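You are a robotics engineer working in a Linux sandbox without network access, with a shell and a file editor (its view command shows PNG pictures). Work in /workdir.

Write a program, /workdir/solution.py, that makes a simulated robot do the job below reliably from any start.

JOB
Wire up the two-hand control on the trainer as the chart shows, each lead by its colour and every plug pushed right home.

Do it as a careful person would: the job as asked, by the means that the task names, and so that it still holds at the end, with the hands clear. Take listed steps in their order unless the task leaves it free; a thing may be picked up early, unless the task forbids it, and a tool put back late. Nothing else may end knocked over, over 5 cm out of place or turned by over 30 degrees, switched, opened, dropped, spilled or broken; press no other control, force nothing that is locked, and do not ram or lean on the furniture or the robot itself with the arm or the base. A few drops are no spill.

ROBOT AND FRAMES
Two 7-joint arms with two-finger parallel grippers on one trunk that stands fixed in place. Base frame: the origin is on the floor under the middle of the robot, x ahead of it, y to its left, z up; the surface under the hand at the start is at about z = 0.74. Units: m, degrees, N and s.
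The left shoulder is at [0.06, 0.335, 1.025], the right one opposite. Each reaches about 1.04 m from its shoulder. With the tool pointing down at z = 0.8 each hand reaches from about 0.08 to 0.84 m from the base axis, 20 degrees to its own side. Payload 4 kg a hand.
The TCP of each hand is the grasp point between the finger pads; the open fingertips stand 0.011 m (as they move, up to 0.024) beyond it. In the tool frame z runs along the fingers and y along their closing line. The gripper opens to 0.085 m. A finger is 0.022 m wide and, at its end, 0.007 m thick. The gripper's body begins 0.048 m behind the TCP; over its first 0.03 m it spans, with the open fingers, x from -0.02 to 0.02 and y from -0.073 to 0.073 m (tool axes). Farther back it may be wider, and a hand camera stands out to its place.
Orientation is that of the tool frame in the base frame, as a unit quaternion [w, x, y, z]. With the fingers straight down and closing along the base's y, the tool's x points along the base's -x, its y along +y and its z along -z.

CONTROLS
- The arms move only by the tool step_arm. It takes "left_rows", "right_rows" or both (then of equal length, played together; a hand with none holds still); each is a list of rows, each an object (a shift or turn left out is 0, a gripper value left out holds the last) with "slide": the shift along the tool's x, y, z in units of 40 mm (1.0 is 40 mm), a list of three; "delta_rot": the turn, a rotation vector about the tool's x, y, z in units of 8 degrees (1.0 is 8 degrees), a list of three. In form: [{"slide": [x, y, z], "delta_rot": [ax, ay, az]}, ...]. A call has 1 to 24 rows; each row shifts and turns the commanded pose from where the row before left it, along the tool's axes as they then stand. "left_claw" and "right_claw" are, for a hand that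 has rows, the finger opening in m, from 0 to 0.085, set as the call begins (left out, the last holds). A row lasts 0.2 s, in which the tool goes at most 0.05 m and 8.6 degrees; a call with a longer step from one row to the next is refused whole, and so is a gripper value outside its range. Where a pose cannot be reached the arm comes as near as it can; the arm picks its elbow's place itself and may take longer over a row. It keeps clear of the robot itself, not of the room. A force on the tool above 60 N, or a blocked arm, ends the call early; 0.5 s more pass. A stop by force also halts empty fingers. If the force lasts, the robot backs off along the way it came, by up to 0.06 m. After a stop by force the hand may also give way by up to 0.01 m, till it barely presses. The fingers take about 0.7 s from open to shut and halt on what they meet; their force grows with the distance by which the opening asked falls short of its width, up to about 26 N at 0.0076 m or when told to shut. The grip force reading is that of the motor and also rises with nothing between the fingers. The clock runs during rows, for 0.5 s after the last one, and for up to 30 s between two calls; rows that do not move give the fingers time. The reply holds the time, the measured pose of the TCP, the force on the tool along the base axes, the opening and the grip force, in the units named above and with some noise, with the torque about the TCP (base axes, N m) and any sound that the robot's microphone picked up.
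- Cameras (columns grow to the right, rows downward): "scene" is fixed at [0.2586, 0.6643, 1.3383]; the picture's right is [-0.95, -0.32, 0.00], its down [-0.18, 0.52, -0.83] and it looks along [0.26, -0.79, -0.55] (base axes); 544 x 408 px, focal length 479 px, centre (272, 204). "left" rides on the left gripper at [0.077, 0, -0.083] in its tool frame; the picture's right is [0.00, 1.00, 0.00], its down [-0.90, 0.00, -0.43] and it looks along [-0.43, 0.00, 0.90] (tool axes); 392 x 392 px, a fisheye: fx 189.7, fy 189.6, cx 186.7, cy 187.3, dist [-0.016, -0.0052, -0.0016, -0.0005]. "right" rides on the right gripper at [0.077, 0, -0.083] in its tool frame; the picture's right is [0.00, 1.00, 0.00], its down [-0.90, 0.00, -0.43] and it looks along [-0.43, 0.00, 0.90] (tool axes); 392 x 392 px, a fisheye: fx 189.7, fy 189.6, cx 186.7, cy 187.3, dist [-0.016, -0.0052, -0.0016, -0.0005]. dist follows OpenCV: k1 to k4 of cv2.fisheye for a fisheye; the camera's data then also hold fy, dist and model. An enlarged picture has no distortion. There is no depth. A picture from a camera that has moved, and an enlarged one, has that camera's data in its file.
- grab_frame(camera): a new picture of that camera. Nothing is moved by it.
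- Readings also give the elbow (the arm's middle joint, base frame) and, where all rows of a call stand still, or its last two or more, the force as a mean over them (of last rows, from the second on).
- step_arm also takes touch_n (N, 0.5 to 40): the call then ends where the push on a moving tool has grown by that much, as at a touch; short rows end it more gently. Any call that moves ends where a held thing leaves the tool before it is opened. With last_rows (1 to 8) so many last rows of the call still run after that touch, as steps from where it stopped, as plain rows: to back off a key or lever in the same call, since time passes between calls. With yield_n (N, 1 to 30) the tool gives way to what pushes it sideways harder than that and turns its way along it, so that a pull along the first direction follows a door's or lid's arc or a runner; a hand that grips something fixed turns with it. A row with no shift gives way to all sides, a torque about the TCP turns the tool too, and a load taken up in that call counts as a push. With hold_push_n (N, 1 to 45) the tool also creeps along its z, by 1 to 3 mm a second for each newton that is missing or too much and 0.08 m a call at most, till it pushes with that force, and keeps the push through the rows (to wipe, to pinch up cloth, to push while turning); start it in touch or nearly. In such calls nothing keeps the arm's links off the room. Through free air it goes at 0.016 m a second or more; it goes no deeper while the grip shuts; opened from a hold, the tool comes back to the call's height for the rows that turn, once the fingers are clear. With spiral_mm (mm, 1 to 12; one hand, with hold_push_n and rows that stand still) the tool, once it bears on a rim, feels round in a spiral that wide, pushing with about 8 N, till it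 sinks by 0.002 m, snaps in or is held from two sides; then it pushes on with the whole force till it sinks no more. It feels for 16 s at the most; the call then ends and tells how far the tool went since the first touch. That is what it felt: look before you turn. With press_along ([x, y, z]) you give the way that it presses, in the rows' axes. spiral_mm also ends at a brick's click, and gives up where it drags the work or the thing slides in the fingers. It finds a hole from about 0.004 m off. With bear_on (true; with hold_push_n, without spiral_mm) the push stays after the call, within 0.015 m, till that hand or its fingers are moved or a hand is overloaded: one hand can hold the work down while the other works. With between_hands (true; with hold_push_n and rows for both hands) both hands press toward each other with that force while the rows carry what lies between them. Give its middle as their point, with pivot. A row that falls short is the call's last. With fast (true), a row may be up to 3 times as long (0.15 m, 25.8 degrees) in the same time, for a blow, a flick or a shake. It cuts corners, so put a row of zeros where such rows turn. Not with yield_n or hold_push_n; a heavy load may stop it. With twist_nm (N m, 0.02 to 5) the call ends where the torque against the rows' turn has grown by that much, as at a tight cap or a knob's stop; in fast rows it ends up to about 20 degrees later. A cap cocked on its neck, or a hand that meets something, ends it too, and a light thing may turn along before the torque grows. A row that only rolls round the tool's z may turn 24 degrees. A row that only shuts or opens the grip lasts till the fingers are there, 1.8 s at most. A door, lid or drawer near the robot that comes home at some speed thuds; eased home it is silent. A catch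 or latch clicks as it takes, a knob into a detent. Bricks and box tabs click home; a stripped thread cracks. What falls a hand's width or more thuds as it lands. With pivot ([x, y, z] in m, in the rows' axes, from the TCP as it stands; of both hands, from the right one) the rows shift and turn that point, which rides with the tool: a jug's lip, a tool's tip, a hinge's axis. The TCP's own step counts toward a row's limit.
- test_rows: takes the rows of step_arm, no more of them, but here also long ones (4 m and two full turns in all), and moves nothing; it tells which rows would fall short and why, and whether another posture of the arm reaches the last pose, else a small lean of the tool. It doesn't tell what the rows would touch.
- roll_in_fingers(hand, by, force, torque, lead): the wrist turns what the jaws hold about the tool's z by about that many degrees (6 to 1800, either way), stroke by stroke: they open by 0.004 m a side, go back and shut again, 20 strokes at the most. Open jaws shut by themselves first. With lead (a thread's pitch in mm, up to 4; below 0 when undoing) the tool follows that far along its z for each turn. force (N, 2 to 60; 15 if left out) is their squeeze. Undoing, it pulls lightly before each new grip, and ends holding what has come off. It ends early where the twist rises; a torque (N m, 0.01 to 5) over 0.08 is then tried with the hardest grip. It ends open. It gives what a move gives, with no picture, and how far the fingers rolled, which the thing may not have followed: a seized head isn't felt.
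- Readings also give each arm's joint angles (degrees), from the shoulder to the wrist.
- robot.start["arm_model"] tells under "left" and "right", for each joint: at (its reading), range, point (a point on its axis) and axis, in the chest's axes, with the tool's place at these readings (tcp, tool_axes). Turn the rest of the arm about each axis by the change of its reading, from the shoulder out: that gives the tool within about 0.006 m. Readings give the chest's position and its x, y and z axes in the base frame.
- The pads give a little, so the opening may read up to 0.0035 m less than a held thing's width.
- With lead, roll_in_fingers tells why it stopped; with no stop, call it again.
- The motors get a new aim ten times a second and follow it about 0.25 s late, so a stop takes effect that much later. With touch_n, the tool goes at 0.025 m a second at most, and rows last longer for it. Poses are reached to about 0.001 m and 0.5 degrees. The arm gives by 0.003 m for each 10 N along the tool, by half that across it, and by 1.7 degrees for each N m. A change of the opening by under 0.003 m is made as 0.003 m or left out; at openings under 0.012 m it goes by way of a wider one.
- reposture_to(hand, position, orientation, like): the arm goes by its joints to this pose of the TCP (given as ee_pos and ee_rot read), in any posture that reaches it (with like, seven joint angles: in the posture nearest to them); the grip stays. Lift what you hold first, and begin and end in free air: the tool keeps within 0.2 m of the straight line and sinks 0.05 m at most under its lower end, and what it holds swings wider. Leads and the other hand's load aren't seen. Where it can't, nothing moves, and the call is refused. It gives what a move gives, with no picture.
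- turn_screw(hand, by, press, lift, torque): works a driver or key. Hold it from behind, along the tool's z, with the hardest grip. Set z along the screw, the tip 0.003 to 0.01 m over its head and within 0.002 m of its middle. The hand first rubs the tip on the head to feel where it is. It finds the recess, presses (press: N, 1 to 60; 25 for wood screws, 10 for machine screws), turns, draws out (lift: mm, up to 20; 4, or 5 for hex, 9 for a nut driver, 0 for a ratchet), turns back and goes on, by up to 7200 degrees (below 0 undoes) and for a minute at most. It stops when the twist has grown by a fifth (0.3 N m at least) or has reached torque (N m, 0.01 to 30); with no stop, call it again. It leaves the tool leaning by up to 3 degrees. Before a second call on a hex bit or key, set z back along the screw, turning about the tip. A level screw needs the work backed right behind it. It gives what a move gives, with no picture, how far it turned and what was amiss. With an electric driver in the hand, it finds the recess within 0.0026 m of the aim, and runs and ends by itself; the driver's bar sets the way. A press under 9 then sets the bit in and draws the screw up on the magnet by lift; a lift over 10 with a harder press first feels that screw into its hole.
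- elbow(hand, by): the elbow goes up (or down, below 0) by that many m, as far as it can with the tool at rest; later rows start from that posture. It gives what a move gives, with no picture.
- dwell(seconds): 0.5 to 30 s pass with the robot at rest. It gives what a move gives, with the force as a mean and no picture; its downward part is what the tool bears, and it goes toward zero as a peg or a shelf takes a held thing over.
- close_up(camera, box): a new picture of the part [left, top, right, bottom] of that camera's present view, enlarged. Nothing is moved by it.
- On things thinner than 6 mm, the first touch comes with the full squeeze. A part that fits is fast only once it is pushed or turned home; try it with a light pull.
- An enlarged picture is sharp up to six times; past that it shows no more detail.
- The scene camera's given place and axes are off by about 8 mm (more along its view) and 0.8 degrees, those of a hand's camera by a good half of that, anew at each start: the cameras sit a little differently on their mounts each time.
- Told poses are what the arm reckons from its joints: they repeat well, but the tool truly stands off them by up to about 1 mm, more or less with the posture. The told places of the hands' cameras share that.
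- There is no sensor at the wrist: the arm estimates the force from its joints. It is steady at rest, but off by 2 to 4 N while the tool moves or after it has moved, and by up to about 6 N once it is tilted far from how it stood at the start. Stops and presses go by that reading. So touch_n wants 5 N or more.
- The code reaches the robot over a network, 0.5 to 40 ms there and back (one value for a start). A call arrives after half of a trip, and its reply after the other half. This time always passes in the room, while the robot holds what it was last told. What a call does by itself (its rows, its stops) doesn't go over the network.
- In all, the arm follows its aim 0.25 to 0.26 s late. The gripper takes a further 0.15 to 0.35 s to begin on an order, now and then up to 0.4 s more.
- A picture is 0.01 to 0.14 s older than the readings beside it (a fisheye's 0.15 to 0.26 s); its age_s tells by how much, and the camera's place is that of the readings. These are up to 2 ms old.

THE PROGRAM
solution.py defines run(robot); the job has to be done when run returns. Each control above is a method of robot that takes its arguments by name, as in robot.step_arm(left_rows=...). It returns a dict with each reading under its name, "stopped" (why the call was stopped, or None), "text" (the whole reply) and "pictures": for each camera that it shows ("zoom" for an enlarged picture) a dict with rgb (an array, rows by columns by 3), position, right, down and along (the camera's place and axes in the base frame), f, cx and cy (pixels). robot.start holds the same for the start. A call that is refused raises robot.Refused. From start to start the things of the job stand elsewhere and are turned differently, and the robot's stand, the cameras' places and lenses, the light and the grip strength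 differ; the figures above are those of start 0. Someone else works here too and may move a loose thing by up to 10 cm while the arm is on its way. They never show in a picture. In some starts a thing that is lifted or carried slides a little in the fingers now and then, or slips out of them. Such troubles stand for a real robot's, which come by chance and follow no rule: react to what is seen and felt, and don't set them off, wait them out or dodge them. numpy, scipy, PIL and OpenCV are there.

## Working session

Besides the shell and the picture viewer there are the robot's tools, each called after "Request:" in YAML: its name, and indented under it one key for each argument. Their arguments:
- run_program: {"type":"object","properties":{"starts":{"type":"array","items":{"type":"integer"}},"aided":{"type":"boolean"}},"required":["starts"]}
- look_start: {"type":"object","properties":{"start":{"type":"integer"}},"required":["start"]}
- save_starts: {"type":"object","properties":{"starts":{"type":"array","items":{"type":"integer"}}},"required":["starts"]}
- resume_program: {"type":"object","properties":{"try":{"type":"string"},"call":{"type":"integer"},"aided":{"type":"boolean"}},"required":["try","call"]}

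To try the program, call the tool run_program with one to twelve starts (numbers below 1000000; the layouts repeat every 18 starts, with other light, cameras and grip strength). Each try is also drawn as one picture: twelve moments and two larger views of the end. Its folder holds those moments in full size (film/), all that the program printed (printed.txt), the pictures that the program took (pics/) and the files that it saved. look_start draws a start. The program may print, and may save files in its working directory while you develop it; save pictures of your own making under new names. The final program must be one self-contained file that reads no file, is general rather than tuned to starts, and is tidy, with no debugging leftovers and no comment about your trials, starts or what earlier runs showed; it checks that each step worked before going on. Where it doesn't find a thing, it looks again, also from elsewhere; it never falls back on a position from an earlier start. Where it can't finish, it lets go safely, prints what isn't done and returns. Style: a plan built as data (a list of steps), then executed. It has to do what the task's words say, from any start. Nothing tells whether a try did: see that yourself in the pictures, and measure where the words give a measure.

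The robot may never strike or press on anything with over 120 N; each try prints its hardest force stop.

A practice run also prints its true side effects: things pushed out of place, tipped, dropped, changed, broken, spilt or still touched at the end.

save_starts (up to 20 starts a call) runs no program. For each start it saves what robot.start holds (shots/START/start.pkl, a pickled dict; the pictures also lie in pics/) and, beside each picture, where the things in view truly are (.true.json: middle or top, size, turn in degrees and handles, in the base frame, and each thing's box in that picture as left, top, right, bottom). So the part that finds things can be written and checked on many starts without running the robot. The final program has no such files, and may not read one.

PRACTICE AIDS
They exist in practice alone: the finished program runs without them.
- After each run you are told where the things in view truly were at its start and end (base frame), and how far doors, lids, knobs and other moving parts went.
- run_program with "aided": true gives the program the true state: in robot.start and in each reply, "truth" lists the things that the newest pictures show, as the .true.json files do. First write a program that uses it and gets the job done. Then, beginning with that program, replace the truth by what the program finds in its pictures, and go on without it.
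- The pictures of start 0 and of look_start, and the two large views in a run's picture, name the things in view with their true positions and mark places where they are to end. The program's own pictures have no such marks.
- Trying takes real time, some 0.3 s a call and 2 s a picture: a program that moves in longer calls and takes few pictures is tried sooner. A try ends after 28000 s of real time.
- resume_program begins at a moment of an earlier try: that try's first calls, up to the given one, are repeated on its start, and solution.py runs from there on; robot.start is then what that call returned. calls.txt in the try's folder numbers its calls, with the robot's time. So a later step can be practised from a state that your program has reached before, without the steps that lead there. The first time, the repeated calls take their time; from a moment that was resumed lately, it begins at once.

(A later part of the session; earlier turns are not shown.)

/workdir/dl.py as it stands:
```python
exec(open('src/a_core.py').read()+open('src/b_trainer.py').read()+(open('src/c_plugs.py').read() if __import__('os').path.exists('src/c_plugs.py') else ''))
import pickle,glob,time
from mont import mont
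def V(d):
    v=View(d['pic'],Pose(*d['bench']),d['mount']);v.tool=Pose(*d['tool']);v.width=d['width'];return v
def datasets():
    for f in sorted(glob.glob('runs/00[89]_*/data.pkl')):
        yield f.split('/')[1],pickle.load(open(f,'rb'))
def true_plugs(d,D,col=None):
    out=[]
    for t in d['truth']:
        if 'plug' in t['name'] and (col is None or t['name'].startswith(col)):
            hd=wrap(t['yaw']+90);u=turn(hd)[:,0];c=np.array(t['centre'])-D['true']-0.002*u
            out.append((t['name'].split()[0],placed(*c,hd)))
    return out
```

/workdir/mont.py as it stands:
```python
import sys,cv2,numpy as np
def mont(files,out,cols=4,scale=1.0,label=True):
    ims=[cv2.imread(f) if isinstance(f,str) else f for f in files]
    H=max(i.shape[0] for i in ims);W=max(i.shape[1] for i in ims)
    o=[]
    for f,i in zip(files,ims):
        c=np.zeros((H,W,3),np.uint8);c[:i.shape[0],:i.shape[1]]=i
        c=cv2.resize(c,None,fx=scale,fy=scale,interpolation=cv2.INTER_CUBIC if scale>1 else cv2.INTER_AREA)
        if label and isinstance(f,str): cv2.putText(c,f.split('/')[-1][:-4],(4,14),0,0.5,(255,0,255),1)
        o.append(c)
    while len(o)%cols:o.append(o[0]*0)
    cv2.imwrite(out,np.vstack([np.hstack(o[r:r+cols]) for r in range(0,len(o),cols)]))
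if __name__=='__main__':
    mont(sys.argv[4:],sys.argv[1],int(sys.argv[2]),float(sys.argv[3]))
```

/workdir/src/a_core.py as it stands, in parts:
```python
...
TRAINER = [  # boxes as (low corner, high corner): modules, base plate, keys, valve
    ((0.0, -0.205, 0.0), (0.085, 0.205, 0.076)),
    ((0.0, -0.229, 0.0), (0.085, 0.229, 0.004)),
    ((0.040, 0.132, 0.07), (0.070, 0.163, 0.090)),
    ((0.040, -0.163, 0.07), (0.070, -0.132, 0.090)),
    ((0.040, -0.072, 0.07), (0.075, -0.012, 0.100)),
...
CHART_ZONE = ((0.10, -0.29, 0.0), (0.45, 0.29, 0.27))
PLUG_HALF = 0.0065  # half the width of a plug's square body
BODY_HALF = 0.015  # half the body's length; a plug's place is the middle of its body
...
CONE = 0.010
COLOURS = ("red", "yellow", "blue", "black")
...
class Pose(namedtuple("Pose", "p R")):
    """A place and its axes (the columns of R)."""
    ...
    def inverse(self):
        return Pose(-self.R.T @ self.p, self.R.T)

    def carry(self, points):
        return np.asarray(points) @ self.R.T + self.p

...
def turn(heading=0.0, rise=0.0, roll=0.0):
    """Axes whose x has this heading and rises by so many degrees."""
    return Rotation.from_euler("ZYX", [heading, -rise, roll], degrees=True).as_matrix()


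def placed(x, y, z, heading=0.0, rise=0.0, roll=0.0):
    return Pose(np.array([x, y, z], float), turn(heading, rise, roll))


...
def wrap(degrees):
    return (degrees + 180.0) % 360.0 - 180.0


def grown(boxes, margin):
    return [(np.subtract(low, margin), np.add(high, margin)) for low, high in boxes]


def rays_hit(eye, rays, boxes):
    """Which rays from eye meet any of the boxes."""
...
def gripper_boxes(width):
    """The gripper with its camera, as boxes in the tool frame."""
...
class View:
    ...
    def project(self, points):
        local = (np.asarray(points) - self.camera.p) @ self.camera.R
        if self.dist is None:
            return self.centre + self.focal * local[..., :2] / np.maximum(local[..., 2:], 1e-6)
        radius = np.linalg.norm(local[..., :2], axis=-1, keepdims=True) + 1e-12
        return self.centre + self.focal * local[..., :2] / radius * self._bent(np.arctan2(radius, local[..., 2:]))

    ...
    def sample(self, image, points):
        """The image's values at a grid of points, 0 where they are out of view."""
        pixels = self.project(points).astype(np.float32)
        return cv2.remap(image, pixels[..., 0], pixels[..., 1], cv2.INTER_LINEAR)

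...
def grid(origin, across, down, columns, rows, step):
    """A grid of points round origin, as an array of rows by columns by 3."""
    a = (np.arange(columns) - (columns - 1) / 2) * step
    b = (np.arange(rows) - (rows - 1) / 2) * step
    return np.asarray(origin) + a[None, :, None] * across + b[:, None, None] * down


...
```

```bash
cd /workdir && cat > src/c_plugs.py <<'E'
# ----------------------------------------------------------------------------------------
# Finding plugs
# ----------------------------------------------------------------------------------------

TINTS = {"red": (1.0, -1.33, 0.33), "yellow": (0.0, 1.0, -1.0), "blue": (-0.6, -0.4, 1.0)}


def tint(rgb, colour):
    """How strongly the pixels of a balanced picture show the colour."""
    return 1.0 - rgb.max(-1) if colour == "black" else np.maximum(rgb @ np.float32(TINTS[colour]), 0.0)


def hidden(view, rays, boxes=(), margin=0.004):
    """Which rays meet the camera's own gripper or these boxes."""
    on_tool = view.tool.inverse()
    return (rays_hit(on_tool.carry(view.camera.p), rays @ on_tool.R.T, grown(gripper_boxes(view.width), margin))
            | rays_hit(view.camera.p, rays, boxes))


def colour_map(view, colour, points, boxes):
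    """From 0 to 1: whether the colour shows at a millimetre grid of points; and where these can be seen."""
    balanced = view.balanced()
    rgb = view.sample(balanced, points)
    rays = points[::2, ::2] - view.camera.p
    rays /= np.linalg.norm(rays, axis=-1, keepdims=True)
    seen = (rays @ view.camera.R[:, 2] > 0.55) & ~hidden(view, rays, boxes)
    seen = seen.repeat(2, 0).repeat(2, 1)[:len(points), :points.shape[1]]
    seen &= view.sample(np.ones(balanced.shape[:2], np.float32), points) > 0.99
    top = rgb.max(-1)
    if colour == "black":
        table = cv2.morphologyEx(np.where(seen, top, 0), cv2.MORPH_CLOSE, np.ones((33, 33), np.uint8))
        strength = np.where(top - rgb.min(-1) < 0.16, (0.72 - top / np.maximum(table, 0.3)) / 0.2, 0)
    else:
        strength = (tint(rgb, colour) / (top + 0.05) - 0.18) / 0.18
    return (np.clip(strength, 0, 1) * seen).astype(np.float32), seen


def plug_template(heading):
    """A filter that answers 1 to a plug of this heading on a millimetre grid."""
    along, across = np.moveaxis(grid([0, 0, 0], Y, X, 81, 81, 1.0) @ turn(heading), -1, 0)[:2]
    zones = [(0.80, -13, 13, 0, 5), (0.10, -24, -16, 0, 2.5), (0.22, -35, -25, 0, 2),
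             (-0.60, -13, 13, 12, 16), (-0.35, 22, 33, 0, 5), (-0.35, -35, -24, 6, 10)]
    template = np.zeros(along.shape, np.float32)
    for weight, back, front, inner, outer in zones:
        zone = (along >= back) & (along <= front) & (np.abs(across) >= inner) & (np.abs(across) <= outer)
        template += weight * zone / zone.sum()
    return template


def spot_plugs(view, colour, middle, reach, boxes):
    """Likely plugs of this colour on the table within reach of middle, as (score, pose), the best first."""
    size = 2 * round(reach / 0.001)
    points = grid([middle[0], middle[1], PLUG_HALF], Y, X, size, size, 0.001)
    strength, _ = colour_map(view, colour, points, boxes)
    headings = np.arange(-180, 180, 10)
    patches, _ = ndimage.label(cv2.dilate((cv2.blur(strength, (9, 9)) > 0.6).astype(np.uint8), np.ones((81, 81), np.uint8)))
    spots = []
    for patch in ndimage.find_objects(patches):
        scores = np.array([cv2.filter2D(strength[patch], -1, plug_template(heading), borderType=cv2.BORDER_CONSTANT)
                           for heading in headings])
        best = scores.max(0)
        for i, j in np.argwhere((best > 0.5) & (best == ndimage.maximum_filter(best, 15))):
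            spots.append((float(best[i, j]), Pose(points[patch][i, j], turn(headings[scores[:, i, j].argmax()]))))
    return distinct(spots)


def distinct(spots):
    """Of spots that lie together, the best only."""
    kept = []
    for score, pose in sorted(spots, key=lambda spot: -spot[0]):
        if all(np.linalg.norm(pose.p - other.p) > 0.012 for _, other in kept):
            kept.append((score, pose))
    return kept


def plug_parts(edge=0.0018):
    """Points on the two convex parts of a plug, its rounded body and its cone."""
    circle = np.exp(2j * np.pi * np.arange(24) / 24)
    ring = np.column_stack([np.zeros(24), circle.real, circle.imag])
    ball = np.vstack([ring * np.cos(a) + X * np.sin(a) for a in np.linspace(-np.pi / 2, np.pi / 2, 9)])
    body = [(np.array([BODY_HALF, PLUG_HALF, PLUG_HALF]) - edge) * signs + edge * ball[(ball * signs).min(1) > -1e-9]
            for signs in itertools.product((-1, 1), repeat=3)]
    return np.vstack(body), np.vstack([0.0042 * ring - BODY_HALF * X, 0.0027 * ring - (BODY_HALF + CONE) * X])


PLUG_PARTS = plug_parts()


def plug_outline(view, pose):
    """Points of the plug that make its outline in the picture, and the outline's outward normals."""
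    flat = [view.project(pose.carry(part)).astype(np.float32) for part in PLUG_PARTS]
    hulls = [cv2.convexHull(pixels, returnPoints=False).ravel() for pixels in flat]
    points, normals = [], []
    for i, count in enumerate((110, 40)):
        order = np.append(hulls[i], hulls[i][0])
        corners, sides = PLUG_PARTS[i][order], np.diff(flat[i][order], axis=0)
        lengths = np.linalg.norm(sides, axis=1) + 1e-9
        ends = np.cumsum(lengths)
        for way in (np.arange(count) + 0.5) / count * ends[-1]:
            k = np.searchsorted(ends, way)
            point = corners[k + 1] + (corners[k] - corners[k + 1]) * (ends[k] - way) / lengths[k]
            on_cord = point[0] < -BODY_HALF - CONE + 0.0005 and abs(point[1]) < 0.0024
            covered = cv2.pointPolygonTest(flat[1 - i][hulls[1 - i]], view.project(pose.carry(point)).tolist(), True) > -2
            if not on_cord and not covered:
                points.append(point)
                normals.append([sides[k, 1] / lengths[k], -sides[k, 0] / lengths[k]])
    return np.array(points), np.array(normals)


def outline_edges(view, image, pose, reach, held):
    """The outline's points, their normals, and the picture's nearest fitting edges (nan where there is none)."""
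    points, normals = plug_outline(view, pose)
    pixels = view.project(pose.carry(points))
    scale = view.focal[0] / np.linalg.norm(pose.p - view.camera.p)
    free = ~hidden(view, view.rays(pixels + normals * scale * 0.0003), margin=0.0003 if held else 0.002)
    free &= (pixels.min(1) > 4) & (pixels.max(1) < len(image) - 4)
    if held:
        free |= (points[:, 0] > 0) & (np.abs(points[:, 1]) < PLUG_HALF - 0.0015)
    points, normals, pixels = points[free], normals[free], pixels[free]
    if not len(points):
        return points, normals, pixels, scale
    steps = np.arange(-round(reach * scale) - 3, round(reach * scale) + 4)
    lines = (pixels[:, None] + steps[:, None] * normals[:, None]).astype(np.float32)
    fall = -np.gradient(cv2.remap(image, lines[..., 0], lines[..., 1], cv2.INTER_LINEAR, borderMode=cv2.BORDER_REPLICATE), axis=1)
    peak = (fall * (1 - 0.5 * (steps / steps[-1]) ** 2))[:, 1:-1].argmax(1) + 1
    before, at, after = (fall[np.arange(len(peak)), peak + k] for k in (-1, 0, 1))
    shift = steps[peak] + np.clip((after - before) / np.maximum(2 * (2 * at - before - after), 1e-9), -0.5, 0.5)
    return points, normals, pixels + normals * np.where(at > 0.015, shift, np.nan)[:, None], scale


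def fit_plug(views, colour, guess, give, held=False, start=None):
    """The plug's pose that fits its outline in the pictures, and the share of the outline that is borne out.

    give is how far the pose may differ from guess: along the plug's x, y, z and in heading, rise and roll.
    """
    images = [cv2.GaussianBlur(tint(view.balanced(), colour), (0, 0), 1.0) for view in views]
    give = np.array(give)
    values = np.zeros(6) if start is None else np.divide(start, give)

    def pose(values):
        return guess @ placed(*(values * give))

    def gaps(values):
        here = pose(values)
        return np.concatenate([((view.project(here.carry(points)) - pixels) * normals).sum(1) / scale
                               for view, (points, normals, pixels, scale) in zip(views, edges)])

    for reach in (0.004, 0.003, 0.002, 0.001, 0.0007):
        edges = [outline_edges(view, image, pose(values), reach, held) for view, image in zip(views, images)]
        for _ in range(3):
            gap = gaps(values)
            slope = np.nan_to_num(np.column_stack([(gaps(values + 0.01 * unit) - gap) / 0.01 for unit in np.eye(6)]))
            weight = np.nan_to_num(1 / (1 + (gap / (0.2 * reach)) ** 2)) / 0.0003 ** 2
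            values = values - np.linalg.solve(slope.T * weight @ slope + np.eye(6), slope.T @ np.nan_to_num(weight * gap) + values)
    return pose(values), np.sum(np.abs(gaps(values)) < 0.0003) / max(len(gaps(values)), 30)


E
cat > t7.py <<'E'
exec(open('dl.py').read())
BOX=grown(TRAINER,0.003)+[CHART_ZONE]
for n,D in datasets():
    for d in D['views']:
        if d['tag']=='survey':
            v=V(d);t0=time.time();txt=[]
            for col in COLOURS:
                sp=spot_plugs(v,col,v.camera.p+0.03*X,0.3,BOX)
                T=[p for c,p in true_plugs(d,D,col)]
                used=set()
                for s,p in sp:
                    k=min(range(len(T)),key=lambda k:np.linalg.norm(T[k].p-p.p),default=None)
                    if k is not None and np.linalg.norm(T[k].p-p.p)<0.012:
                        used.add(k);txt.append(f"{col[:3]} {s:.2f} {np.linalg.norm(T[k].p-p.p)*1000:.0f}/{wrap(p.heading-T[k].heading):.0f}")
                    else: txt.append(f"FALSE {col} {s:.2f} {p.p[:2].round(3)}")
                for k,p in enumerate(T):
                    if k not in used and np.linalg.norm(p.p[:2]-v.camera.p[:2])<0.24: txt.append(f"MISS {col} {p.p[:2].round(3)}")
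            print(n[4:],f'{time.time()-t0:.1f}s',' | '.join(txt))
E
python3 t7.py
```

```text
start0 2.9s red 1.11 4/3 | red 1.08 4/3 | FALSE red 0.63 [-0.078  0.297] | FALSE red 0.57 [-0.071  0.218] | bla 1.09 4/-6 | FALSE black 0.92 [-0.24   0.222] | FALSE black 0.78 [-0.274  0.206] | FALSE black 0.74 [-0.271  0.186] | FALSE black 0.64 [-0.12   0.161] | FALSE black 0.64 [-0.238  0.191]
start0 3.5s red 1.11 4/3 | red 1.09 4/3 | FALSE red 0.61 [-0.076  0.216] | FALSE red 0.58 [-0.079  0.296] | blu 1.09 2/-4 | blu 1.06 2/-5 | FALSE blue 0.54 [-0.204 -0.067] | bla 1.09 3/-6 | bla 1.08 3/4 | FALSE black 0.93 [-0.145 -0.043] | FALSE black 0.86 [-0.239  0.084] | FALSE black 0.75 [-0.237  0.052] | FALSE black 0.69 [-0.282  0.073] | FALSE black 0.69 [-0.28   0.053] | FALSE black 0.67 [-0.266  0.061] | FALSE black 0.64 [-0.172 -0.032] | FALSE black 0.59 [-0.118  0.155] | FALSE black 0.56 [-0.186  0.127] | FALSE black 0.54 [-0.19 -0.01] | FALSE black 0.54 [-0.199  0.046] | FALSE black 0.52 [-0.193  0.105] | FALSE black 0.51 [-0.197  0.006]
start0 3.3s yel 1.10 4/1 | yel 1.09 3/1 | FALSE yellow 0.53 [-0.133 -0.332] | blu 1.10 2/5 | blu 1.06 4/6 | FALSE blue 0.59 [-0.232 -0.14 ] | FALSE blue 0.56 [-0.231 -0.082] | FALSE blue 0.53 [-0.204 -0.069] | FALSE blue 0.52 [-0.19  -0.127] | bla 1.10 2/2 | FALSE black 0.91 [-0.242 -0.216] | FALSE black 0.80 [-0.271 -0.194] | FALSE black 0.79 [-0.268 -0.179] | FALSE black 0.72 [-0.129 -0.05 ] | FALSE black 0.65 [-0.236 -0.179]
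start0 4.1s red 0.99 3/1 | FALSE red 0.50 [-0.101  0.217] | yel 1.10 4/1 | yel 1.05 5/-9 | blu 1.08 4/6 | blu 1.08 3/-5 | FALSE blue 0.81 [-0.245 -0.083] | FALSE blue 0.74 [-0.233 -0.077] | FALSE blue 0.56 [-0.26  -0.113] | FALSE blue 0.54 [-0.244 -0.133] | FALSE blue 0.51 [-0.19  -0.131] | FALSE blue 0.50 [-0.197 -0.071] | bla 1.08 4/2 | bla 1.06 4/-2 | FALSE black 0.76 [-0.237 -0.034] | FALSE black 0.73 [-0.245 -0.096] | FALSE black 0.73 [-0.263 -0.048] | FALSE black 0.71 [-0.121  0.145] | FALSE black 0.69 [-0.28  -0.059] | FALSE black 0.68 [-0.278 -0.04 ] | FALSE black 0.64 [-0.231 -0.061] | FALSE black 0.64 [-0.142 -0.048] | FALSE black 0.62 [-0.233 -0.074] | FALSE black 0.62 [-0.157 -0.046] | FALSE black 0.52 [-0.194 -0.018] | FALSE black 0.51 [-0.198  0.005]
start1 3.0s red 1.11 3/3 | red 1.10 2/3 | FALSE red 0.69 [-0.235  0.334] | FALSE red 0.60 [-0.217  0.297] | FALSE red 0.59 [-0.183  0.369] | FALSE red 0.59 [-0.152  0.354] | FALSE red 0.57 [-0.197  0.372] | FALSE red 0.56 [-0.193  0.286] | FALSE red 0.56 [-0.168  0.363] | bla 1.08 5/-2 | FALSE black 0.86 [-0.279  0.289] | FALSE black 0.86 [-0.279  0.248] | FALSE black 0.85 [-0.275  0.329] | FALSE black 0.84 [-0.28   0.271] | FALSE black 0.71 [-0.259  0.149] | FALSE black 0.70 [-0.242  0.165] | FALSE black 0.67 [-0.144  0.144] | FALSE black 0.65 [-0.241  0.203] | FALSE black 0.62 [-0.265  0.189] | FALSE black 0.61 [-0.13   0.139] | FALSE black 0.61 [-0.258  0.199] | FALSE black 0.55 [-0.203  0.13 ] | FALSE black 0.54 [-0.213  0.108]
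start1 4.4s red 1.12 3/3 | red 1.09 4/3 | FALSE red 0.68 [-0.2    0.285] | FALSE red 0.68 [-0.157  0.352] | blu 1.10 3/3 | blu 1.07 1/3 | FALSE blue 0.55 [-0.145 -0.068] | FALSE blue 0.51 [-0.132 -0.125] | bla 1.10 4/-2 | bla 1.09 4/-2 | FALSE black 0.87 [-0.279  0.104] | FALSE black 0.84 [-0.275  0.143] | FALSE black 0.68 [-0.262  0.077] | FALSE black 0.67 [-0.27   0.026] | FALSE black 0.64 [-0.239 -0.032] | FALSE black 0.61 [-0.274  0.042] | FALSE black 0.60 [-0.221 -0.045] | FALSE black 0.60 [-0.19   0.137] | FALSE black 0.59 [-0.203  0.126] | FALSE black 0.58 [-0.269  0.002] | FALSE black 0.58 [-0.122  0.129] | FALSE black 0.55 [-0.163  0.145] | FALSE black 0.55 [-0.243  0.039] | FALSE black 0.54 [-0.148  0.143] | FALSE black 0.52 [-0.241  0.079] | FALSE black 0.52 [-0.237  0.025] | FALSE black 0.52 [-0.28   0.066] | FALSE black 0.50 [-0.237  0.064]
start1 3.4s yel 1.07 5/-6 | yel 1.06 4/4 | blu 1.10 3/3 | blu 1.10 4/3 | FALSE blue 0.54 [-0.127 -0.126] | bla 1.09 4/-2 | FALSE black 0.87 [-0.28  -0.236] | FALSE black 0.87 [-0.28  -0.291] | FALSE black 0.85 [-0.275 -0.333] | FALSE black 0.73 [-0.251 -0.136] | FALSE black 0.72 [-0.24 -0.15] | FALSE black 0.68 [-0.242 -0.192] | FALSE black 0.62 [-0.258 -0.186] | FALSE black 0.50 [-0.219 -0.051]
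start1 4.1s yel 1.04 3/-6 | yel 0.98 4/-6 | blu 1.09 2/3 | blu 1.09 4/3 | FALSE blue 0.52 [-0.13  -0.124] | bla 1.11 2/-2 | bla 1.10 3/-2 | FALSE black 0.87 [-0.279 -0.106] | FALSE black 0.84 [-0.275 -0.142] | FALSE black 0.68 [-0.19   0.134] | FALSE black 0.66 [-0.241 -0.058] | FALSE black 0.66 [-0.267 -0.008] | FALSE black 0.66 [-0.129  0.128] | FALSE black 0.65 [-0.203  0.123] | FALSE black 0.65 [-0.274 -0.022] | FALSE black 0.63 [-0.225  0.084] | FALSE black 0.61 [-0.212  0.11 ] | FALSE black 0.53 [-0.263 -0.064] | FALSE black 0.52 [-0.28 -0.05]
start10 3.6s red 1.11 2/-5 | red 1.09 3/5 | FALSE red 0.63 [-0.174  0.281] | FALSE red 0.58 [-0.145  0.202] | FALSE red 0.57 [-0.17   0.196] | bla 1.10 5/9 | bla 1.07 3/-1 | FALSE black 0.83 [-0.157 -0.021] | FALSE black 0.71 [-0.273  0.194] | FALSE black 0.71 [-0.249  0.188] | FALSE black 0.70 [-0.27   0.175] | FALSE black 0.64 [-0.252  0.207] | FALSE black 0.61 [-0.141  0.172] | FALSE black 0.58 [-0.243  0.236]
start10 4.1s red 1.12 5/5 | red 1.08 6/5 | FALSE red 0.67 [-0.208  0.256] | FALSE red 0.64 [-0.157  0.194] | FALSE red 0.62 [-0.174  0.279] | FALSE red 0.61 [-0.172  0.191] | FALSE red 0.59 [-0.14   0.207] | FALSE red 0.53 [-0.221  0.23 ] | FALSE red 0.53 [-0.201  0.195] | blu 1.09 2/1 | blu 1.05 4/1 | FALSE blue 0.57 [-0.145 -0.083] | FALSE blue 0.53 [-0.153 -0.147] | bla 1.09 4/-1 | bla 1.09 4/-1 | FALSE black 0.69 [-0.274  0.062] | FALSE black 0.68 [-0.251  0.069] | FALSE black 0.68 [-0.276  0.05 ] | FALSE black 0.67 [-0.251  0.048] | FALSE black 0.65 [-0.272  0.077] | FALSE black 0.62 [-0.209  0.115] | FALSE black 0.62 [-0.202  0.002] | FALSE black 0.62 [-0.212  0.057] | FALSE black 0.62 [-0.139 -0.029] | FALSE black 0.60 [-0.142  0.17 ] | FALSE black 0.58 [-0.211  0.033] | FALSE black 0.55 [-0.206  0.091]
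start10 4.9s yel 1.10 1/2 | yel 1.10 2/2 | FALSE yellow 0.55 [-0.122 -0.282] | FALSE yellow 0.53 [-0.101 -0.202] | FALSE yellow 0.52 [-0.078 -0.211] | blu 1.10 1/1 | blu 1.10 2/1 | FALSE blue 0.58 [-0.153 -0.148] | FALSE blue 0.58 [-0.147 -0.088] | bla 1.07 2/4 | FALSE black 0.74 [-0.245 -0.184] | FALSE black 0.72 [-0.156 -0.041] | FALSE black 0.72 [-0.265 -0.188] | FALSE black 0.69 [-0.255 -0.169] | FALSE black 0.69 [-0.169 -0.039] | FALSE black 0.59 [-0.245 -0.231]
start10 4.9s red 0.89 4/7 | FALSE red 0.60 [-0.169  0.188] | yel 1.09 5/-8 | yel 1.08 4/2 | blu 1.09 3/1 | blu 1.08 3/1 | FALSE blue 0.55 [-0.151 -0.148] | FALSE blue 0.54 [-0.144 -0.088] | bla 1.09 4/4 | bla 1.03 4/6 | FALSE black 0.72 [-0.248 -0.043] | FALSE black 0.70 [-0.27  -0.056] | FALSE black 0.69 [-0.183  0.153] | FALSE black 0.67 [-0.269 -0.036] | FALSE black 0.66 [-0.247 -0.062] | FALSE black 0.62 [-0.14  -0.037] | FALSE black 0.61 [-0.148  0.162] | FALSE black 0.56 [-0.208  0.117] | FALSE black 0.53 [-0.206  0.005] | FALSE black 0.53 [-0.201 -0.016]
start12 3.9s red 1.10 6/-3 | red 1.09 3/-3 | FALSE red 0.53 [-0.05   0.365] | bla 1.06 4/-3 | bla 1.03 3/-3 | FALSE black 0.95 [-0.244  0.201] | FALSE black 0.93 [-0.269  0.178] | FALSE black 0.92 [-0.265  0.164] | FALSE black 0.62 [-0.145  0.009] | FALSE black 0.59 [-0.171  0.01 ] | FALSE black 0.56 [-0.152  0.207] | FALSE black 0.56 [-0.237  0.161]
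start12 4.1s red 1.08 6/7 | red 1.02 5/-3 | blu 1.08 5/0 | blu 1.06 5/0 | bla 1.08 3/-3 | bla 1.07 2/-3 | FALSE black 0.81 [-0.241  0.059] | FALSE black 0.72 [-0.278  0.043] | FALSE black 0.71 [-0.266  0.034] | FALSE black 0.70 [-0.276  0.023] | FALSE black 0.61 [-0.237  0.023] | FALSE black 0.59 [-0.154  0.207] | FALSE black 0.58 [-0.144  0.008] | FALSE black 0.56 [-0.21   0.033] | FALSE black 0.51 [-0.22   0.076]
start12 3.4s yel 1.11 3/-2 | yel 1.09 4/-2 | FALSE yellow 0.58 [-0.051 -0.303] | blu 1.11 1/0 | blu 1.11 1/0 | FALSE blue 0.60 [-0.133 -0.115] | FALSE blue 0.57 [-0.133 -0.048] | FALSE blue 0.57 [-0.105 -0.067] | bla 1.03 3/3 | FALSE black 0.96 [-0.241 -0.238] | FALSE black 0.82 [-0.238 -0.208] | FALSE black 0.74 [-0.17  -0.008] | FALSE black 0.73 [-0.268 -0.214] | FALSE black 0.72 [-0.283 -0.22 ] | FALSE black 0.71 [-0.152 -0.008] | FALSE black 0.70 [-0.282 -0.201]
start12 4.8s yel 1.11 5/-2 | yel 1.11 4/-2 | FALSE yellow 0.54 [-0.053 -0.301] | blu 1.11 2/0 | blu 1.11 3/0 | FALSE blue 0.60 [-0.133 -0.115] | FALSE blue 0.53 [-0.131 -0.047] | FALSE blue 0.51 [-0.118 -0.052] | bla 1.11 2/3 | bla 1.01 2/3 | FALSE black 0.88 [-0.241 -0.061] | FALSE black 0.87 [-0.238 -0.093] | FALSE black 0.78 [-0.184  0.182] | FALSE black 0.70 [-0.269 -0.075] | FALSE black 0.69 [-0.284 -0.089] | FALSE black 0.68 [-0.284 -0.072] | FALSE black 0.64 [-0.156  0.179] | FALSE black 0.61 [-0.144 -0.002]
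start13 3.2s red 1.11 5/1 | red 1.10 4/1 | FALSE red 0.55 [-0.096  0.224] | FALSE red 0.54 [-0.091  0.304] | bla 1.09 4/-1 | FALSE black 0.74 [-0.252  0.153] | FALSE black 0.72 [-0.242  0.168] | FALSE black 0.69 [-0.262  0.174] | FALSE black 0.67 [-0.259  0.187] | FALSE black 0.66 [-0.243  0.193] | FALSE black 0.62 [-0.109  0.149]
start13 3.8s red 1.10 4/1 | red 1.06 4/1 | FALSE red 0.56 [-0.098  0.224] | blu 0.96 3/3 | blu 0.90 2/3 | bla 1.11 4/-1 | bla 1.09 2/-1 | FALSE black 0.71 [-0.248  0.031] | FALSE black 0.69 [-0.27   0.023] | FALSE black 0.66 [-0.247  0.064] | FALSE black 0.65 [-0.275  0.055] | FALSE black 0.61 [-0.155 -0.045] | FALSE black 0.61 [-0.137 -0.045] | FALSE black 0.57 [-0.107  0.148] | FALSE black 0.50 [-0.197 -0.001] | FALSE black 0.50 [-0.196  0.039]
start13 3.7s yel 1.08 2/-4 | yel 1.08 4/-4 | FALSE yellow 0.54 [-0.123 -0.311] | FALSE yellow 0.51 [-0.112 -0.231] | blu 1.10 4/3 | blu 1.08 4/3 | FALSE blue 0.56 [-0.16  -0.122] | bla 1.08 2/4 | FALSE black 0.70 [-0.26  -0.165] | FALSE black 0.69 [-0.244 -0.18 ] | FALSE black 0.69 [-0.141 -0.058] | FALSE black 0.66 [-0.245 -0.215] | FALSE black 0.65 [-0.263 -0.21 ] | FALSE black 0.65 [-0.273 -0.195] | FALSE black 0.61 [-0.24  -0.204]
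start13 4.6s red 1.01 6/6 | FALSE red 0.58 [-0.114  0.217] | yel 1.10 5/-4 | yel 1.06 4/-4 | blu 1.08 3/3 | blu 1.07 1/3 | FALSE blue 0.55 [-0.158 -0.122] | FALSE blue 0.53 [-0.152 -0.181] | bla 1.09 3/3 | bla 1.06 3/4 | FALSE black 0.70 [-0.113  0.14 ] | FALSE black 0.67 [-0.271 -0.038] | FALSE black 0.66 [-0.253 -0.083] | FALSE black 0.65 [-0.251 -0.045] | FALSE black 0.65 [-0.282 -0.078] | FALSE black 0.64 [-0.271 -0.085] | FALSE black 0.61 [-0.142  0.138] | FALSE black 0.59 [-0.163  0.133] | FALSE black 0.59 [-0.139 -0.057] | FALSE black 0.58 [-0.175  0.12 ] | FALSE black 0.57 [-0.245 -0.018] | FALSE black 0.57 [-0.2   -0.022] | FALSE black 0.56 [-0.2    0.011] | FALSE black 0.53 [-0.183  0.103]
start2 4.1s red 1.12 6/1 | red 1.11 4/1 | FALSE red 0.64 [-0.037  0.321] | FALSE red 0.56 [-0.034  0.238] | FALSE red 0.52 [-0.013  0.249] | blu 1.00 6/-7 | bla 1.08 3/2 | bla 0.88 3/-7 | FALSE black 0.85 [-0.17  -0.001] | FALSE black 0.70 [-0.267  0.162] | FALSE black 0.69 [-0.246  0.175] | FALSE black 0.68 [-0.271  0.184] | FALSE black 0.64 [-0.241  0.199] | FALSE black 0.62 [-0.145  0.192] | FALSE black 0.62 [-0.262  0.201] | FALSE black 0.56 [-0.217  0.125] | FALSE black 0.54 [-0.209  0.168] | FALSE black 0.54 [-0.216  0.146]
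start2 4.2s red 1.11 3/1 | red 1.10 5/1 | FALSE red 0.60 [-0.041  0.318] | FALSE red 0.57 [-0.035  0.235] | FALSE red 0.53 [-0.014  0.239] | yel 1.03 3/-4 | blu 1.10 2/2 | blu 1.09 3/3 | FALSE blue 0.58 [-0.085 -0.003] | FALSE blue 0.58 [-0.091 -0.064] | bla 1.10 3/2 | bla 1.05 3/3 | FALSE black 0.69 [-0.273  0.031] | FALSE black 0.68 [-0.252  0.039] | FALSE black 0.65 [-0.281  0.069] | FALSE black 0.64 [-0.269  0.076] | FALSE black 0.64 [-0.254  0.075] | FALSE black 0.62 [-0.144  0.191] | FALSE black 0.61 [-0.211  0.023] | FALSE black 0.59 [-0.153 -0.009] | FALSE black 0.58 [-0.211  0.14 ] | FALSE black 0.58 [-0.242  0.066] | FALSE black 0.55 [-0.246  0.011] | FALSE black 0.55 [-0.245  0.11 ] | FALSE black 0.52 [-0.22   0.091]
start2 3.7s yel 1.08 1/-4 | yel 1.06 2/-4 | FALSE yellow 0.50 [-0.195 -0.215] | blu 1.08 3/2 | blu 0.96 4/3 | bla 1.04 5/2 | FALSE black 0.75 [-0.156 -0.026] | FALSE black 0.74 [-0.252 -0.154] | FALSE black 0.72 [-0.243 -0.171] | FALSE black 0.68 [-0.259 -0.192] | FALSE black 0.67 [-0.178 -0.028] | FALSE black 0.66 [-0.263 -0.178] | FALSE black 0.64 [-0.246 -0.2  ]
start2 6.2s red 0.73 7/-17 | yel 1.07 3/-4 | yel 1.03 1/-4 | blu 1.09 4/2 | blu 1.08 6/3 | FALSE blue 0.56 [-0.08  -0.004] | FALSE blue 0.51 [-0.084 -0.065] | bla 1.09 3/2 | bla 1.07 4/2 | FALSE black 0.68 [-0.27  -0.025] | FALSE black 0.68 [-0.159  0.166] | FALSE black 0.68 [-0.246 -0.03 ] | FALSE black 0.66 [-0.247 -0.061] | FALSE black 0.65 [-0.267 -0.062] | FALSE black 0.65 [-0.271 -0.049] | FALSE black 0.63 [-0.151 -0.02 ] | FALSE black 0.61 [-0.141  0.166] | FALSE black 0.51 [-0.243 -0.003] | FALSE black 0.51 [-0.215  0.001]
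start4 3.7s red 1.10 4/5 | red 1.10 1/-6 | FALSE red 0.74 [-0.24   0.349] | FALSE red 0.74 [-0.243  0.29 ] | FALSE red 0.73 [-0.252  0.327] | FALSE red 0.59 [-0.203  0.353] | FALSE red 0.58 [-0.173  0.338] | FALSE red 0.58 [-0.217  0.356] | bla 1.01 4/-2 | bla 0.96 3/-2 | FALSE black 0.86 [-0.28   0.317] | FALSE black 0.84 [-0.278  0.336] | FALSE black 0.80 [-0.276  0.35 ] | FALSE black 0.78 [-0.282  0.283] | FALSE black 0.77 [-0.144 -0.024] | FALSE black 0.77 [-0.281  0.242] | FALSE black 0.76 [-0.283  0.254] | FALSE black 0.71 [-0.262  0.162] | FALSE black 0.67 [-0.241  0.221] | FALSE black 0.66 [-0.243  0.271] | FALSE black 0.65 [-0.243  0.18 ] | FALSE black 0.57 [-0.278  0.206] | FALSE black 0.56 [-0.22   0.159] | FALSE black 0.53 [-0.201  0.162]
start4 4.7s red 1.11 4/4 | red 1.08 3/5 | FALSE red 0.67 [-0.177  0.336] | FALSE red 0.66 [-0.223  0.271] | yel 0.91 3/-2 | blu 1.08 1/3 | blu 1.02 3/3 | FALSE blue 0.54 [-0.173 -0.114] | bla 1.11 4/-2 | bla 1.10 5/-2 | FALSE black 0.84 [-0.28  0.13] | FALSE black 0.83 [-0.28   0.027] | FALSE black 0.82 [-0.277  0.158] | FALSE black 0.81 [-0.278  0.009] | FALSE black 0.67 [-0.111 -0.014] | FALSE black 0.62 [-0.127 -0.019] | FALSE black 0.61 [-0.195 -0.018] | FALSE black 0.59 [-0.153 -0.029] | FALSE black 0.59 [-0.243  0.065] | FALSE black 0.58 [-0.218  0.159] | FALSE black 0.58 [-0.268  0.049] | FALSE black 0.58 [-0.268  0.1  ] | FALSE black 0.57 [-0.167 -0.029] | FALSE black 0.56 [-0.242  0.132] | FALSE black 0.55 [-0.138 -0.026] | FALSE black 0.54 [-0.284  0.09 ] | FALSE black 0.54 [-0.219  0.018]
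start4 4.5s yel 1.08 3/-2 | yel 1.05 3/-2 | FALSE yellow 0.54 [-0.124 -0.278] | blu 1.07 3/3 | blu 1.06 3/3 | bla 1.09 3/5 | FALSE black 0.87 [-0.277 -0.338] | FALSE black 0.87 [-0.281 -0.301] | FALSE black 0.87 [-0.281 -0.232] | FALSE black 0.84 [-0.277 -0.196] | FALSE black 0.83 [-0.279 -0.214] | FALSE black 0.82 [-0.283 -0.277] | FALSE black 0.78 [-0.248 -0.122] | FALSE black 0.69 [-0.243 -0.176] | FALSE black 0.68 [-0.24  -0.139] | FALSE black 0.67 [-0.153 -0.028] | FALSE black 0.67 [-0.257 -0.168] | FALSE black 0.64 [-0.136 -0.025] | FALSE black 0.60 [-0.127 -0.015] | FALSE black 0.51 [-0.249 -0.153]
start4 5.6s yel 1.03 3/-2 | yel 1.01 2/-2 | blu 1.08 2/3 | blu 1.08 2/3 | FALSE blue 0.53 [-0.166 -0.117] | bla 1.09 3/5 | bla 1.08 3/2 | FALSE black 0.87 [-0.281 -0.111] | FALSE black 0.86 [-0.277 -0.148] | FALSE black 0.76 [-0.281 -0.068] | FALSE black 0.69 [-0.272  0.007] | FALSE black 0.66 [-0.243 -0.044] | FALSE black 0.64 [-0.245 -0.011] | FALSE black 0.61 [-0.2    0.164] | FALSE black 0.58 [-0.13  -0.017] | FALSE black 0.54 [-0.28  -0.036] | FALSE black 0.54 [-0.265 -0.045]
start5 5.2s red 1.12 5/0 | red 0.98 7/0 | FALSE red 0.65 [-0.042  0.306] | FALSE red 0.59 [-0.043  0.225] | FALSE red 0.55 [-0.02   0.227] | bla 1.12 6/2 | bla 1.10 3/2 | FALSE black 1.00 [-0.239  0.209] | FALSE black 0.84 [-0.167 -0.005] | FALSE black 0.82 [-0.267  0.182] | FALSE black 0.62 [-0.112  0.18 ]
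start5 4.6s red 1.11 3/0 | red 0.95 6/10 | FALSE red 0.65 [-0.051  0.303] | FALSE red 0.60 [-0.056  0.22 ] | FALSE red 0.53 [-0.027  0.224] | blu 1.09 3/-5 | blu 1.02 7/-5 | FALSE blue 0.58 [-0.147 -0.137] | bla 1.11 3/2 | bla 1.10 3/2 | FALSE black 0.90 [-0.239  0.071] | FALSE black 0.73 [-0.237  0.04 ] | FALSE black 0.70 [-0.277  0.038] | FALSE black 0.69 [-0.279  0.058] | FALSE black 0.67 [-0.265  0.045] | FALSE black 0.67 [-0.151 -0.017] | FALSE black 0.62 [-0.111  0.178] | FALSE black 0.62 [-0.205  0.024] | FALSE black 0.58 [-0.205  0.082] | FALSE black 0.54 [-0.195  0.108] | FALSE black 0.54 [-0.208  0.038] | FALSE black 0.52 [-0.208  0.059]
start5 4.6s yel 1.09 7/1 | yel 0.88 4/1 | FALSE yellow 0.80 [ 0.035 -0.37 ] | blu 1.11 6/5 | blu 1.09 4/5 | FALSE blue 0.54 [-0.145 -0.136] | bla 1.06 2/-2 | FALSE black 0.79 [-0.264 -0.193] | FALSE black 0.78 [-0.268 -0.211] | FALSE black 0.77 [-0.244 -0.235] | FALSE black 0.70 [-0.157 -0.023]
start5 4.9s red 0.81 2/159 | yel 1.07 7/-9 | FALSE yellow 0.99 [ 0.056 -0.292] | yel 0.95 3/1 | FALSE yellow 0.92 [ 0.04  -0.368] | blu 1.07 4/-5 | blu 1.07 4/-5 | FALSE blue 0.52 [-0.146 -0.136] | bla 1.09 4/-2 | bla 1.00 3/4 | FALSE black 0.74 [-0.27  -0.072] | FALSE black 0.72 [-0.27  -0.053] | FALSE black 0.68 [-0.151  0.173] | FALSE black 0.64 [-0.26 -0.06] | FALSE black 0.62 [-0.134  0.176] | FALSE black 0.59 [-0.114  0.171] | FALSE black 0.57 [-0.149 -0.019] | FALSE black 0.56 [-0.187  0.139] | FALSE black 0.50 [-0.242 -0.092]
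start6 4.7s red 1.11 3/3 | red 1.11 4/3 | FALSE red 0.62 [-0.105  0.313] | FALSE red 0.61 [-0.107  0.399] | FALSE red 0.57 [-0.071  0.389] | FALSE red 0.55 [-0.087  0.395] | bla 1.08 4/1 | bla 1.04 3/1 | FALSE black 1.02 [-0.24   0.203] | FALSE black 0.76 [-0.277  0.187] | FALSE black 0.74 [-0.274  0.17 ] | FALSE black 0.70 [-0.238  0.174] | FALSE black 0.69 [-0.129  0.05 ] | FALSE black 0.59 [-0.103  0.242]
start6 4.7s red 1.07 2/3 | red 0.90 3/3 | FALSE red 0.63 [-0.106  0.313] | blu 1.07 2/1 | blu 1.06 3/1 | bla 1.09 4/1 | bla 1.08 4/1 | FALSE black 0.92 [-0.24   0.067] | FALSE black 0.79 [-0.237  0.034] | FALSE black 0.73 [-0.267  0.042] | FALSE black 0.69 [-0.286  0.051] | FALSE black 0.68 [-0.105  0.241] | FALSE black 0.67 [-0.284  0.031] | FALSE black 0.58 [-0.105  0.042]
start6 5.2s yel 1.08 4/-8 | yel 1.07 3/2 | blu 1.10 1/1 | blu 1.10 1/1 | FALSE blue 0.58 [-0.143 -0.105] | FALSE blue 0.52 [-0.14  -0.168] | FALSE blue 0.52 [-0.121 -0.165] | FALSE black 0.87 [-0.263 -0.197] | FALSE black 0.75 [-0.246 -0.236] | FALSE black 0.70 [-0.134  0.026] | FALSE black 0.70 [-0.117  0.027]
start6 5.2s yel 0.96 4/-8 | yel 0.77 4/-8 | yel 0.75 10/152 | blu 1.11 2/1 | blu 1.10 2/1 | FALSE blue 0.55 [-0.139 -0.104] | FALSE blue 0.51 [-0.135 -0.166] | FALSE blue 0.51 [-0.121 -0.157] | bla 1.11 4/3 | FALSE black 0.72 [-0.272 -0.073] | FALSE black 0.72 [-0.272 -0.054] | FALSE black 0.63 [-0.108  0.033] | FALSE black 0.63 [-0.144  0.216] | FALSE black 0.57 [-0.12   0.222] | FALSE black 0.54 [-0.243 -0.093]
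start7 4.6s red 1.11 4/0 | red 1.11 3/0 | FALSE red 0.60 [-0.084  0.279] | FALSE red 0.58 [-0.08   0.362] | FALSE red 0.57 [-0.062  0.352] | bla 1.10 3/-5 | bla 0.95 4/-5 | FALSE black 0.82 [-0.158  0.004] | FALSE black 0.75 [-0.124 -0.001] | FALSE black 0.74 [-0.245  0.206] | FALSE black 0.72 [-0.265  0.214] | FALSE black 0.70 [-0.265  0.194] | FALSE black 0.66 [-0.142  0.003] | FALSE black 0.65 [-0.248  0.222] | FALSE black 0.64 [-0.133  0.2  ] | FALSE black 0.52 [-0.201  0.175]
start7 4.7s red 1.09 2/0 | red 0.88 3/0 | FALSE red 0.54 [-0.086  0.279] | blu 1.05 6/-8 | blu 1.01 5/-8 | blu 0.92 10/172 | bla 1.09 4/-5 | bla 1.09 4/5 | FALSE black 0.69 [-0.247  0.067] | FALSE black 0.68 [-0.267  0.067] | FALSE black 0.68 [-0.267  0.083] | FALSE black 0.67 [-0.246  0.083] | FALSE black 0.63 [-0.153  0.001] | FALSE black 0.61 [-0.136  0.195] | FALSE black 0.61 [-0.207  0.032] | FALSE black 0.61 [-0.208  0.127] | FALSE black 0.59 [-0.215  0.085] | FALSE black 0.58 [-0.215  0.065] | FALSE black 0.54 [-0.214  0.108]
start7 4.7s yel 1.08 1/-1 | yel 1.07 2/-1 | blu 1.09 2/2 | blu 1.08 2/2 | FALSE blue 0.55 [-0.141 -0.19 ] | bla 1.05 2/1 | FALSE black 0.82 [-0.246 -0.213] | FALSE black 0.75 [-0.254 -0.173] | FALSE black 0.74 [-0.269 -0.175] | FALSE black 0.71 [-0.266 -0.156] | FALSE black 0.70 [-0.157 -0.013]
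start7 5.4s yel 1.04 3/-1 | yel 0.97 3/-1 | blu 1.09 3/2 | blu 1.08 3/2 | FALSE blue 0.52 [-0.14 -0.19] | bla 1.07 2/1 | bla 1.02 2/-1 | FALSE black 0.71 [-0.279 -0.038] | FALSE black 0.70 [-0.256 -0.028] | FALSE black 0.69 [-0.278 -0.018] | FALSE black 0.67 [-0.18   0.181] | FALSE black 0.66 [-0.167  0.186] | FALSE black 0.66 [-0.141  0.185] | FALSE black 0.64 [-0.258 -0.046] | FALSE black 0.58 [-0.149 -0.007] | FALSE black 0.55 [-0.245 -0.074] | FALSE black 0.53 [-0.205  0.152]
start9 4.2s red 1.12 4/1 | red 1.11 2/1 | FALSE red 0.61 [-0.035  0.324] | FALSE red 0.55 [-0.018  0.243] | FALSE red 0.54 [0.002 0.258] | FALSE red 0.51 [-0.033  0.24 ] | bla 1.08 3/1 | FALSE black 0.92 [-0.247  0.405] | FALSE black 0.91 [-0.244  0.392] | FALSE black 0.85 [-0.242  0.082] | FALSE black 0.78 [-0.246  0.1  ] | FALSE black 0.66 [-0.248  0.231] | FALSE black 0.66 [-0.241  0.262] | FALSE black 0.66 [-0.247  0.295] | FALSE black 0.66 [-0.247  0.32 ] | FALSE black 0.66 [-0.247  0.349] | FALSE black 0.65 [-0.241  0.138] | FALSE black 0.65 [-0.167  0.135] | FALSE black 0.65 [-0.247  0.204] | FALSE black 0.65 [-0.241  0.185] | FALSE black 0.63 [-0.241  0.163]
start9 5.5s red 1.11 3/1 | red 1.11 4/1 | FALSE red 0.60 [-0.036  0.322] | blu 1.08 1/3 | blu 1.02 4/-7 | FALSE blue 0.57 [-0.114 -0.087] | bla 1.10 3/1 | bla 1.00 3/1 | FALSE black 0.92 [-0.244  0.261] | FALSE black 0.91 [-0.244 -0.102] | FALSE black 0.91 [-0.241 -0.117] | FALSE black 0.90 [-0.241  0.276] | FALSE black 0.68 [-0.243  0.08 ] | FALSE black 0.68 [-0.241 -0.071] | FALSE black 0.66 [-0.247  0.059] | FALSE black 0.66 [-0.247  0.106] | FALSE black 0.66 [-0.247  0.216] | FALSE black 0.66 [-0.248  0.043] | FALSE black 0.66 [-0.247  0.17 ] | FALSE black 0.65 [-0.241  0.15 ] | FALSE black 0.65 [-0.241  0.132] | FALSE black 0.65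 [-0.248 -0.034] | FALSE black 0.63 [-0.24   0.019] | FALSE black 0.62 [-0.2   -0.064] | FALSE black 0.60 [-0.248 -0.006] | FALSE black 0.56 [-0.152  0.13 ] | FALSE black 0.55 [-0.182  0.135]
start9 4.6s yel 1.07 8/-7 | yel 1.07 4/3 | FALSE yellow 0.51 [-0.06  -0.291] | blu 1.11 7/3 | blu 1.11 6/3 | FALSE blue 0.55 [-0.113 -0.094] | bla 1.10 4/1 | FALSE black 0.93 [-0.241 -0.439] | FALSE black 0.92 [-0.241 -0.121] | FALSE black 0.90 [-0.238 -0.104] | FALSE black 0.69 [-0.2   -0.066] | FALSE black 0.68 [-0.244 -0.164] | FALSE black 0.67 [-0.244 -0.272] | FALSE black 0.67 [-0.244 -0.2  ] | FALSE black 0.67 [-0.244 -0.255] | FALSE black 0.67 [-0.244 -0.306] | FALSE black 0.67 [-0.238 -0.228] | FALSE black 0.67 [-0.238 -0.361] | FALSE black 0.67 [-0.238 -0.177] | FALSE black 0.67 [-0.244 -0.322] | FALSE black 0.67 [-0.238 -0.285] | FALSE black 0.67 [-0.244 -0.388]
start9 4.7s red 0.72 5/20 | yel 1.03 5/-7 | yel 0.86 6/-7 | blu 1.09 1/3 | blu 1.08 3/3 | FALSE blue 0.58 [-0.111 -0.091] | FALSE blue 0.50 [-0.086 -0.14 ] | bla 1.09 3/1 | bla 1.05 4/-4 | FALSE black 0.96 [-0.239  0.083] | FALSE black 0.92 [-0.242 -0.243] | FALSE black 0.91 [-0.239 -0.26 ] | FALSE black 0.87 [-0.243  0.066] | FALSE black 0.72 [-0.24  -0.073] | FALSE black 0.68 [-0.24 -0.18] | FALSE black 0.68 [-0.245 -0.161] | FALSE black 0.67 [-0.239 -0.113] | FALSE black 0.67 [-0.245 -0.093] | FALSE black 0.67 [-0.24  -0.134] | FALSE black 0.66 [-0.239 -0.01 ] | FALSE black 0.66 [-0.239  0.023] | FALSE black 0.66 [-0.196  0.126] | FALSE black 0.65 [-0.177  0.13 ] | FALSE black 0.65 [-0.246  0.012] | FALSE black 0.62 [-0.246 -0.038] | FALSE black 0.59 [-0.155  0.124] | FALSE black 0.51 [-0.188 -0.063]
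```

```bash
cd /workdir && python3 - <<'E'
s=open('src/c_plugs.py').read()
old=s[s.index('    if colour == "black":\n        table ='):s.index("def plug_template")]
new='''    table = np.maximum(cv2.dilate(cv2.blur(np.where(seen, rgb.min(-1), 0), (9, 9)), np.ones((71, 71), np.uint8)), 0.3)
    if colour == "black":
        strength = np.where(top - rgb.min(-1) < 0.16, (0.66 - top / table) / 0.22, 0)
    else:
        strength = (tint(rgb, colour) / table - 0.2) / 0.2
    return (np.clip(strength, 0, 1) * seen).astype(np.float32), seen


'''
s=s.replace(old,new)
s=s.replace("zones = [(0.80, -13, 13, 0, 5), (0.10, -24, -16, 0, 2.5), (0.22, -35, -25, 0, 2),","zones = [(0.72, -13, 13, 2.5, 5.5), (0.12, -24, -16, 0, 2.5), (0.22, -35, -25, 0, 2),")
s=s.replace("(-0.60, -13, 13, 12, 16)","(-0.70, -13, 13, 12, 16)")
open('src/c_plugs.py','w').write(s)
E
cat > t7.py <<'E'
exec(open('dl.py').read())
BOX=grown(TRAINER,0.003)+[CHART_ZONE]
tr=[];fa=[];miss=[];err=[]
for n,D in datasets():
    for d in D['views']:
        if d['tag']=='survey':
            v=V(d)
            for col in COLOURS:
                sp=spot_plugs(v,col,v.camera.p+0.03*X,0.3,BOX)
                T=[p for c,p in true_plugs(d,D,col)]
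                used=set()
                for s,p in sp:
                    k=min(range(len(T)),key=lambda k:np.linalg.norm(T[k].p-p.p),default=None)
                    if k is not None and np.linalg.norm(T[k].p-p.p)<0.012 and k not in used:
                        used.add(k);e=(np.linalg.norm(T[k].p-p.p)*1000,abs(wrap(p.heading-T[k].heading)))
                        tr.append((round(s,2),n[4:],col,round(float(np.linalg.norm(p.p[:2]-v.camera.p[:2])),2),int(e[0]),int(e[1])));err.append(e)
                    else: fa.append((round(s,2),n[4:],col,p.p[:2].round(3).tolist()))
                for k,p in enumerate(T):
                    if k not in used and np.linalg.norm(p.p[:2]-v.camera.p[:2])<0.24: miss.append((n,col,p.p[:2].round(3)))
print(len(tr),sorted(tr)[:12]);print(len(fa),sorted(fa)[::-1][:12]);print(miss);print(np.percentile(err,[50,95,100],axis=0))
E
python3 t7.py
cat > t8.py <<'E'
exec(open('dl.py').read())
def rel(a,b):
    r=a.inverse()@b;return np.r_[r.p*1000,r.heading,r.rise]
np.set_printoptions(precision=1,suppress=True,linewidth=200)
rng=np.random.default_rng(0);R=[];Q=[]
for n,D in datasets():
    W=D['views']
    for i,d in enumerate(W):
        if d['tag']=='A':
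            a,b=V(d),V(W[i+1]);T=min([p for c,p in true_plugs(d,D,d['col'])],key=lambda p:np.linalg.norm(a.project(p.p)-196));T.p[2]=0.0065
            g=T@placed(*rng.uniform(-0.003,0.003,2),0,rng.uniform(-8,8))
            t0=time.time()
            p1,q1=fit_plug([a],d['col'],g,[.01,.01,.0005,20,1,1]);p2,q2=fit_plug([a,b],d['col'],p1,[.01,.01,.003,20,6,4])
            R.append(np.r_[rel(T,p1),rel(T,p2)]);Q.append((q1,q2))
R=np.array(R);print(R.mean(0),R.std(0),np.abs(R).max(0),np.min(Q,0)*100,np.mean(Q,0)*100,time.time()-t0,sep='\n')
E
python3 t8.py
```

```text
234 [(0.57, 'start9', 'red', 0.3, 5, 0), (0.58, 'start5', 'yellow', 0.23, 10, 1), (0.6, 'start2', 'red', 0.3, 4, 3), (0.67, 'start5', 'red', 0.23, 3, 0), (0.69, 'start5', 'yellow', 0.34, 11, 179), (0.7, 'start5', 'red', 0.29, 1, 9), (0.74, 'start6', 'yellow', 0.33, 4, 8), (0.76, 'start13', 'blue', 0.26, 3, 7), (0.76, 'start5', 'red', 0.18, 9, 0), (0.78, 'start9', 'yellow', 0.31, 7, 7), (0.79, 'start13', 'blue', 0.2, 3, 7), (0.79, 'start2', 'black', 0.28, 3, 7)]
280 [(0.85, 'start5', 'yellow', [0.058, -0.293]), (0.82, 'start2', 'blue', [-0.037, -0.012]), (0.79, 'start9', 'black', [-0.236, 0.088]), (0.79, 'start9', 'black', [-0.236, -0.263]), (0.79, 'start0', 'red', [-0.032, 0.222]), (0.78, 'start9', 'black', [-0.235, -0.104]), (0.78, 'start9', 'black', [-0.238, 0.278]), (0.78, 'start9', 'black', [-0.238, 0.072]), (0.78, 'start9', 'black', [-0.238, -0.119]), (0.78, 'start4', 'black', [-0.279, 0.317]), (0.77, 'start4', 'black', [-0.28, -0.303]), (0.76, 'start1', 'black', [-0.237, -0.093])]
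[]
[[  3.33621453   3.        ]
 [  6.13893802   8.        ]
 [ 11.79142033 179.        ]]
[ 0.6  0.2 -0.7 -0.   0.3  0.9  0.3 -1.2  0.1  5.3]
[0.9 0.5 0.1 0.3 0.1 1.  0.5 0.7 0.4 2.8]
[ 3.2  1.4  0.8  0.6  0.4  3.6  1.3  2.8  1.2 11.5]
[93.4 47.1]
[97.3 86.3]
0.19651365280151367
```

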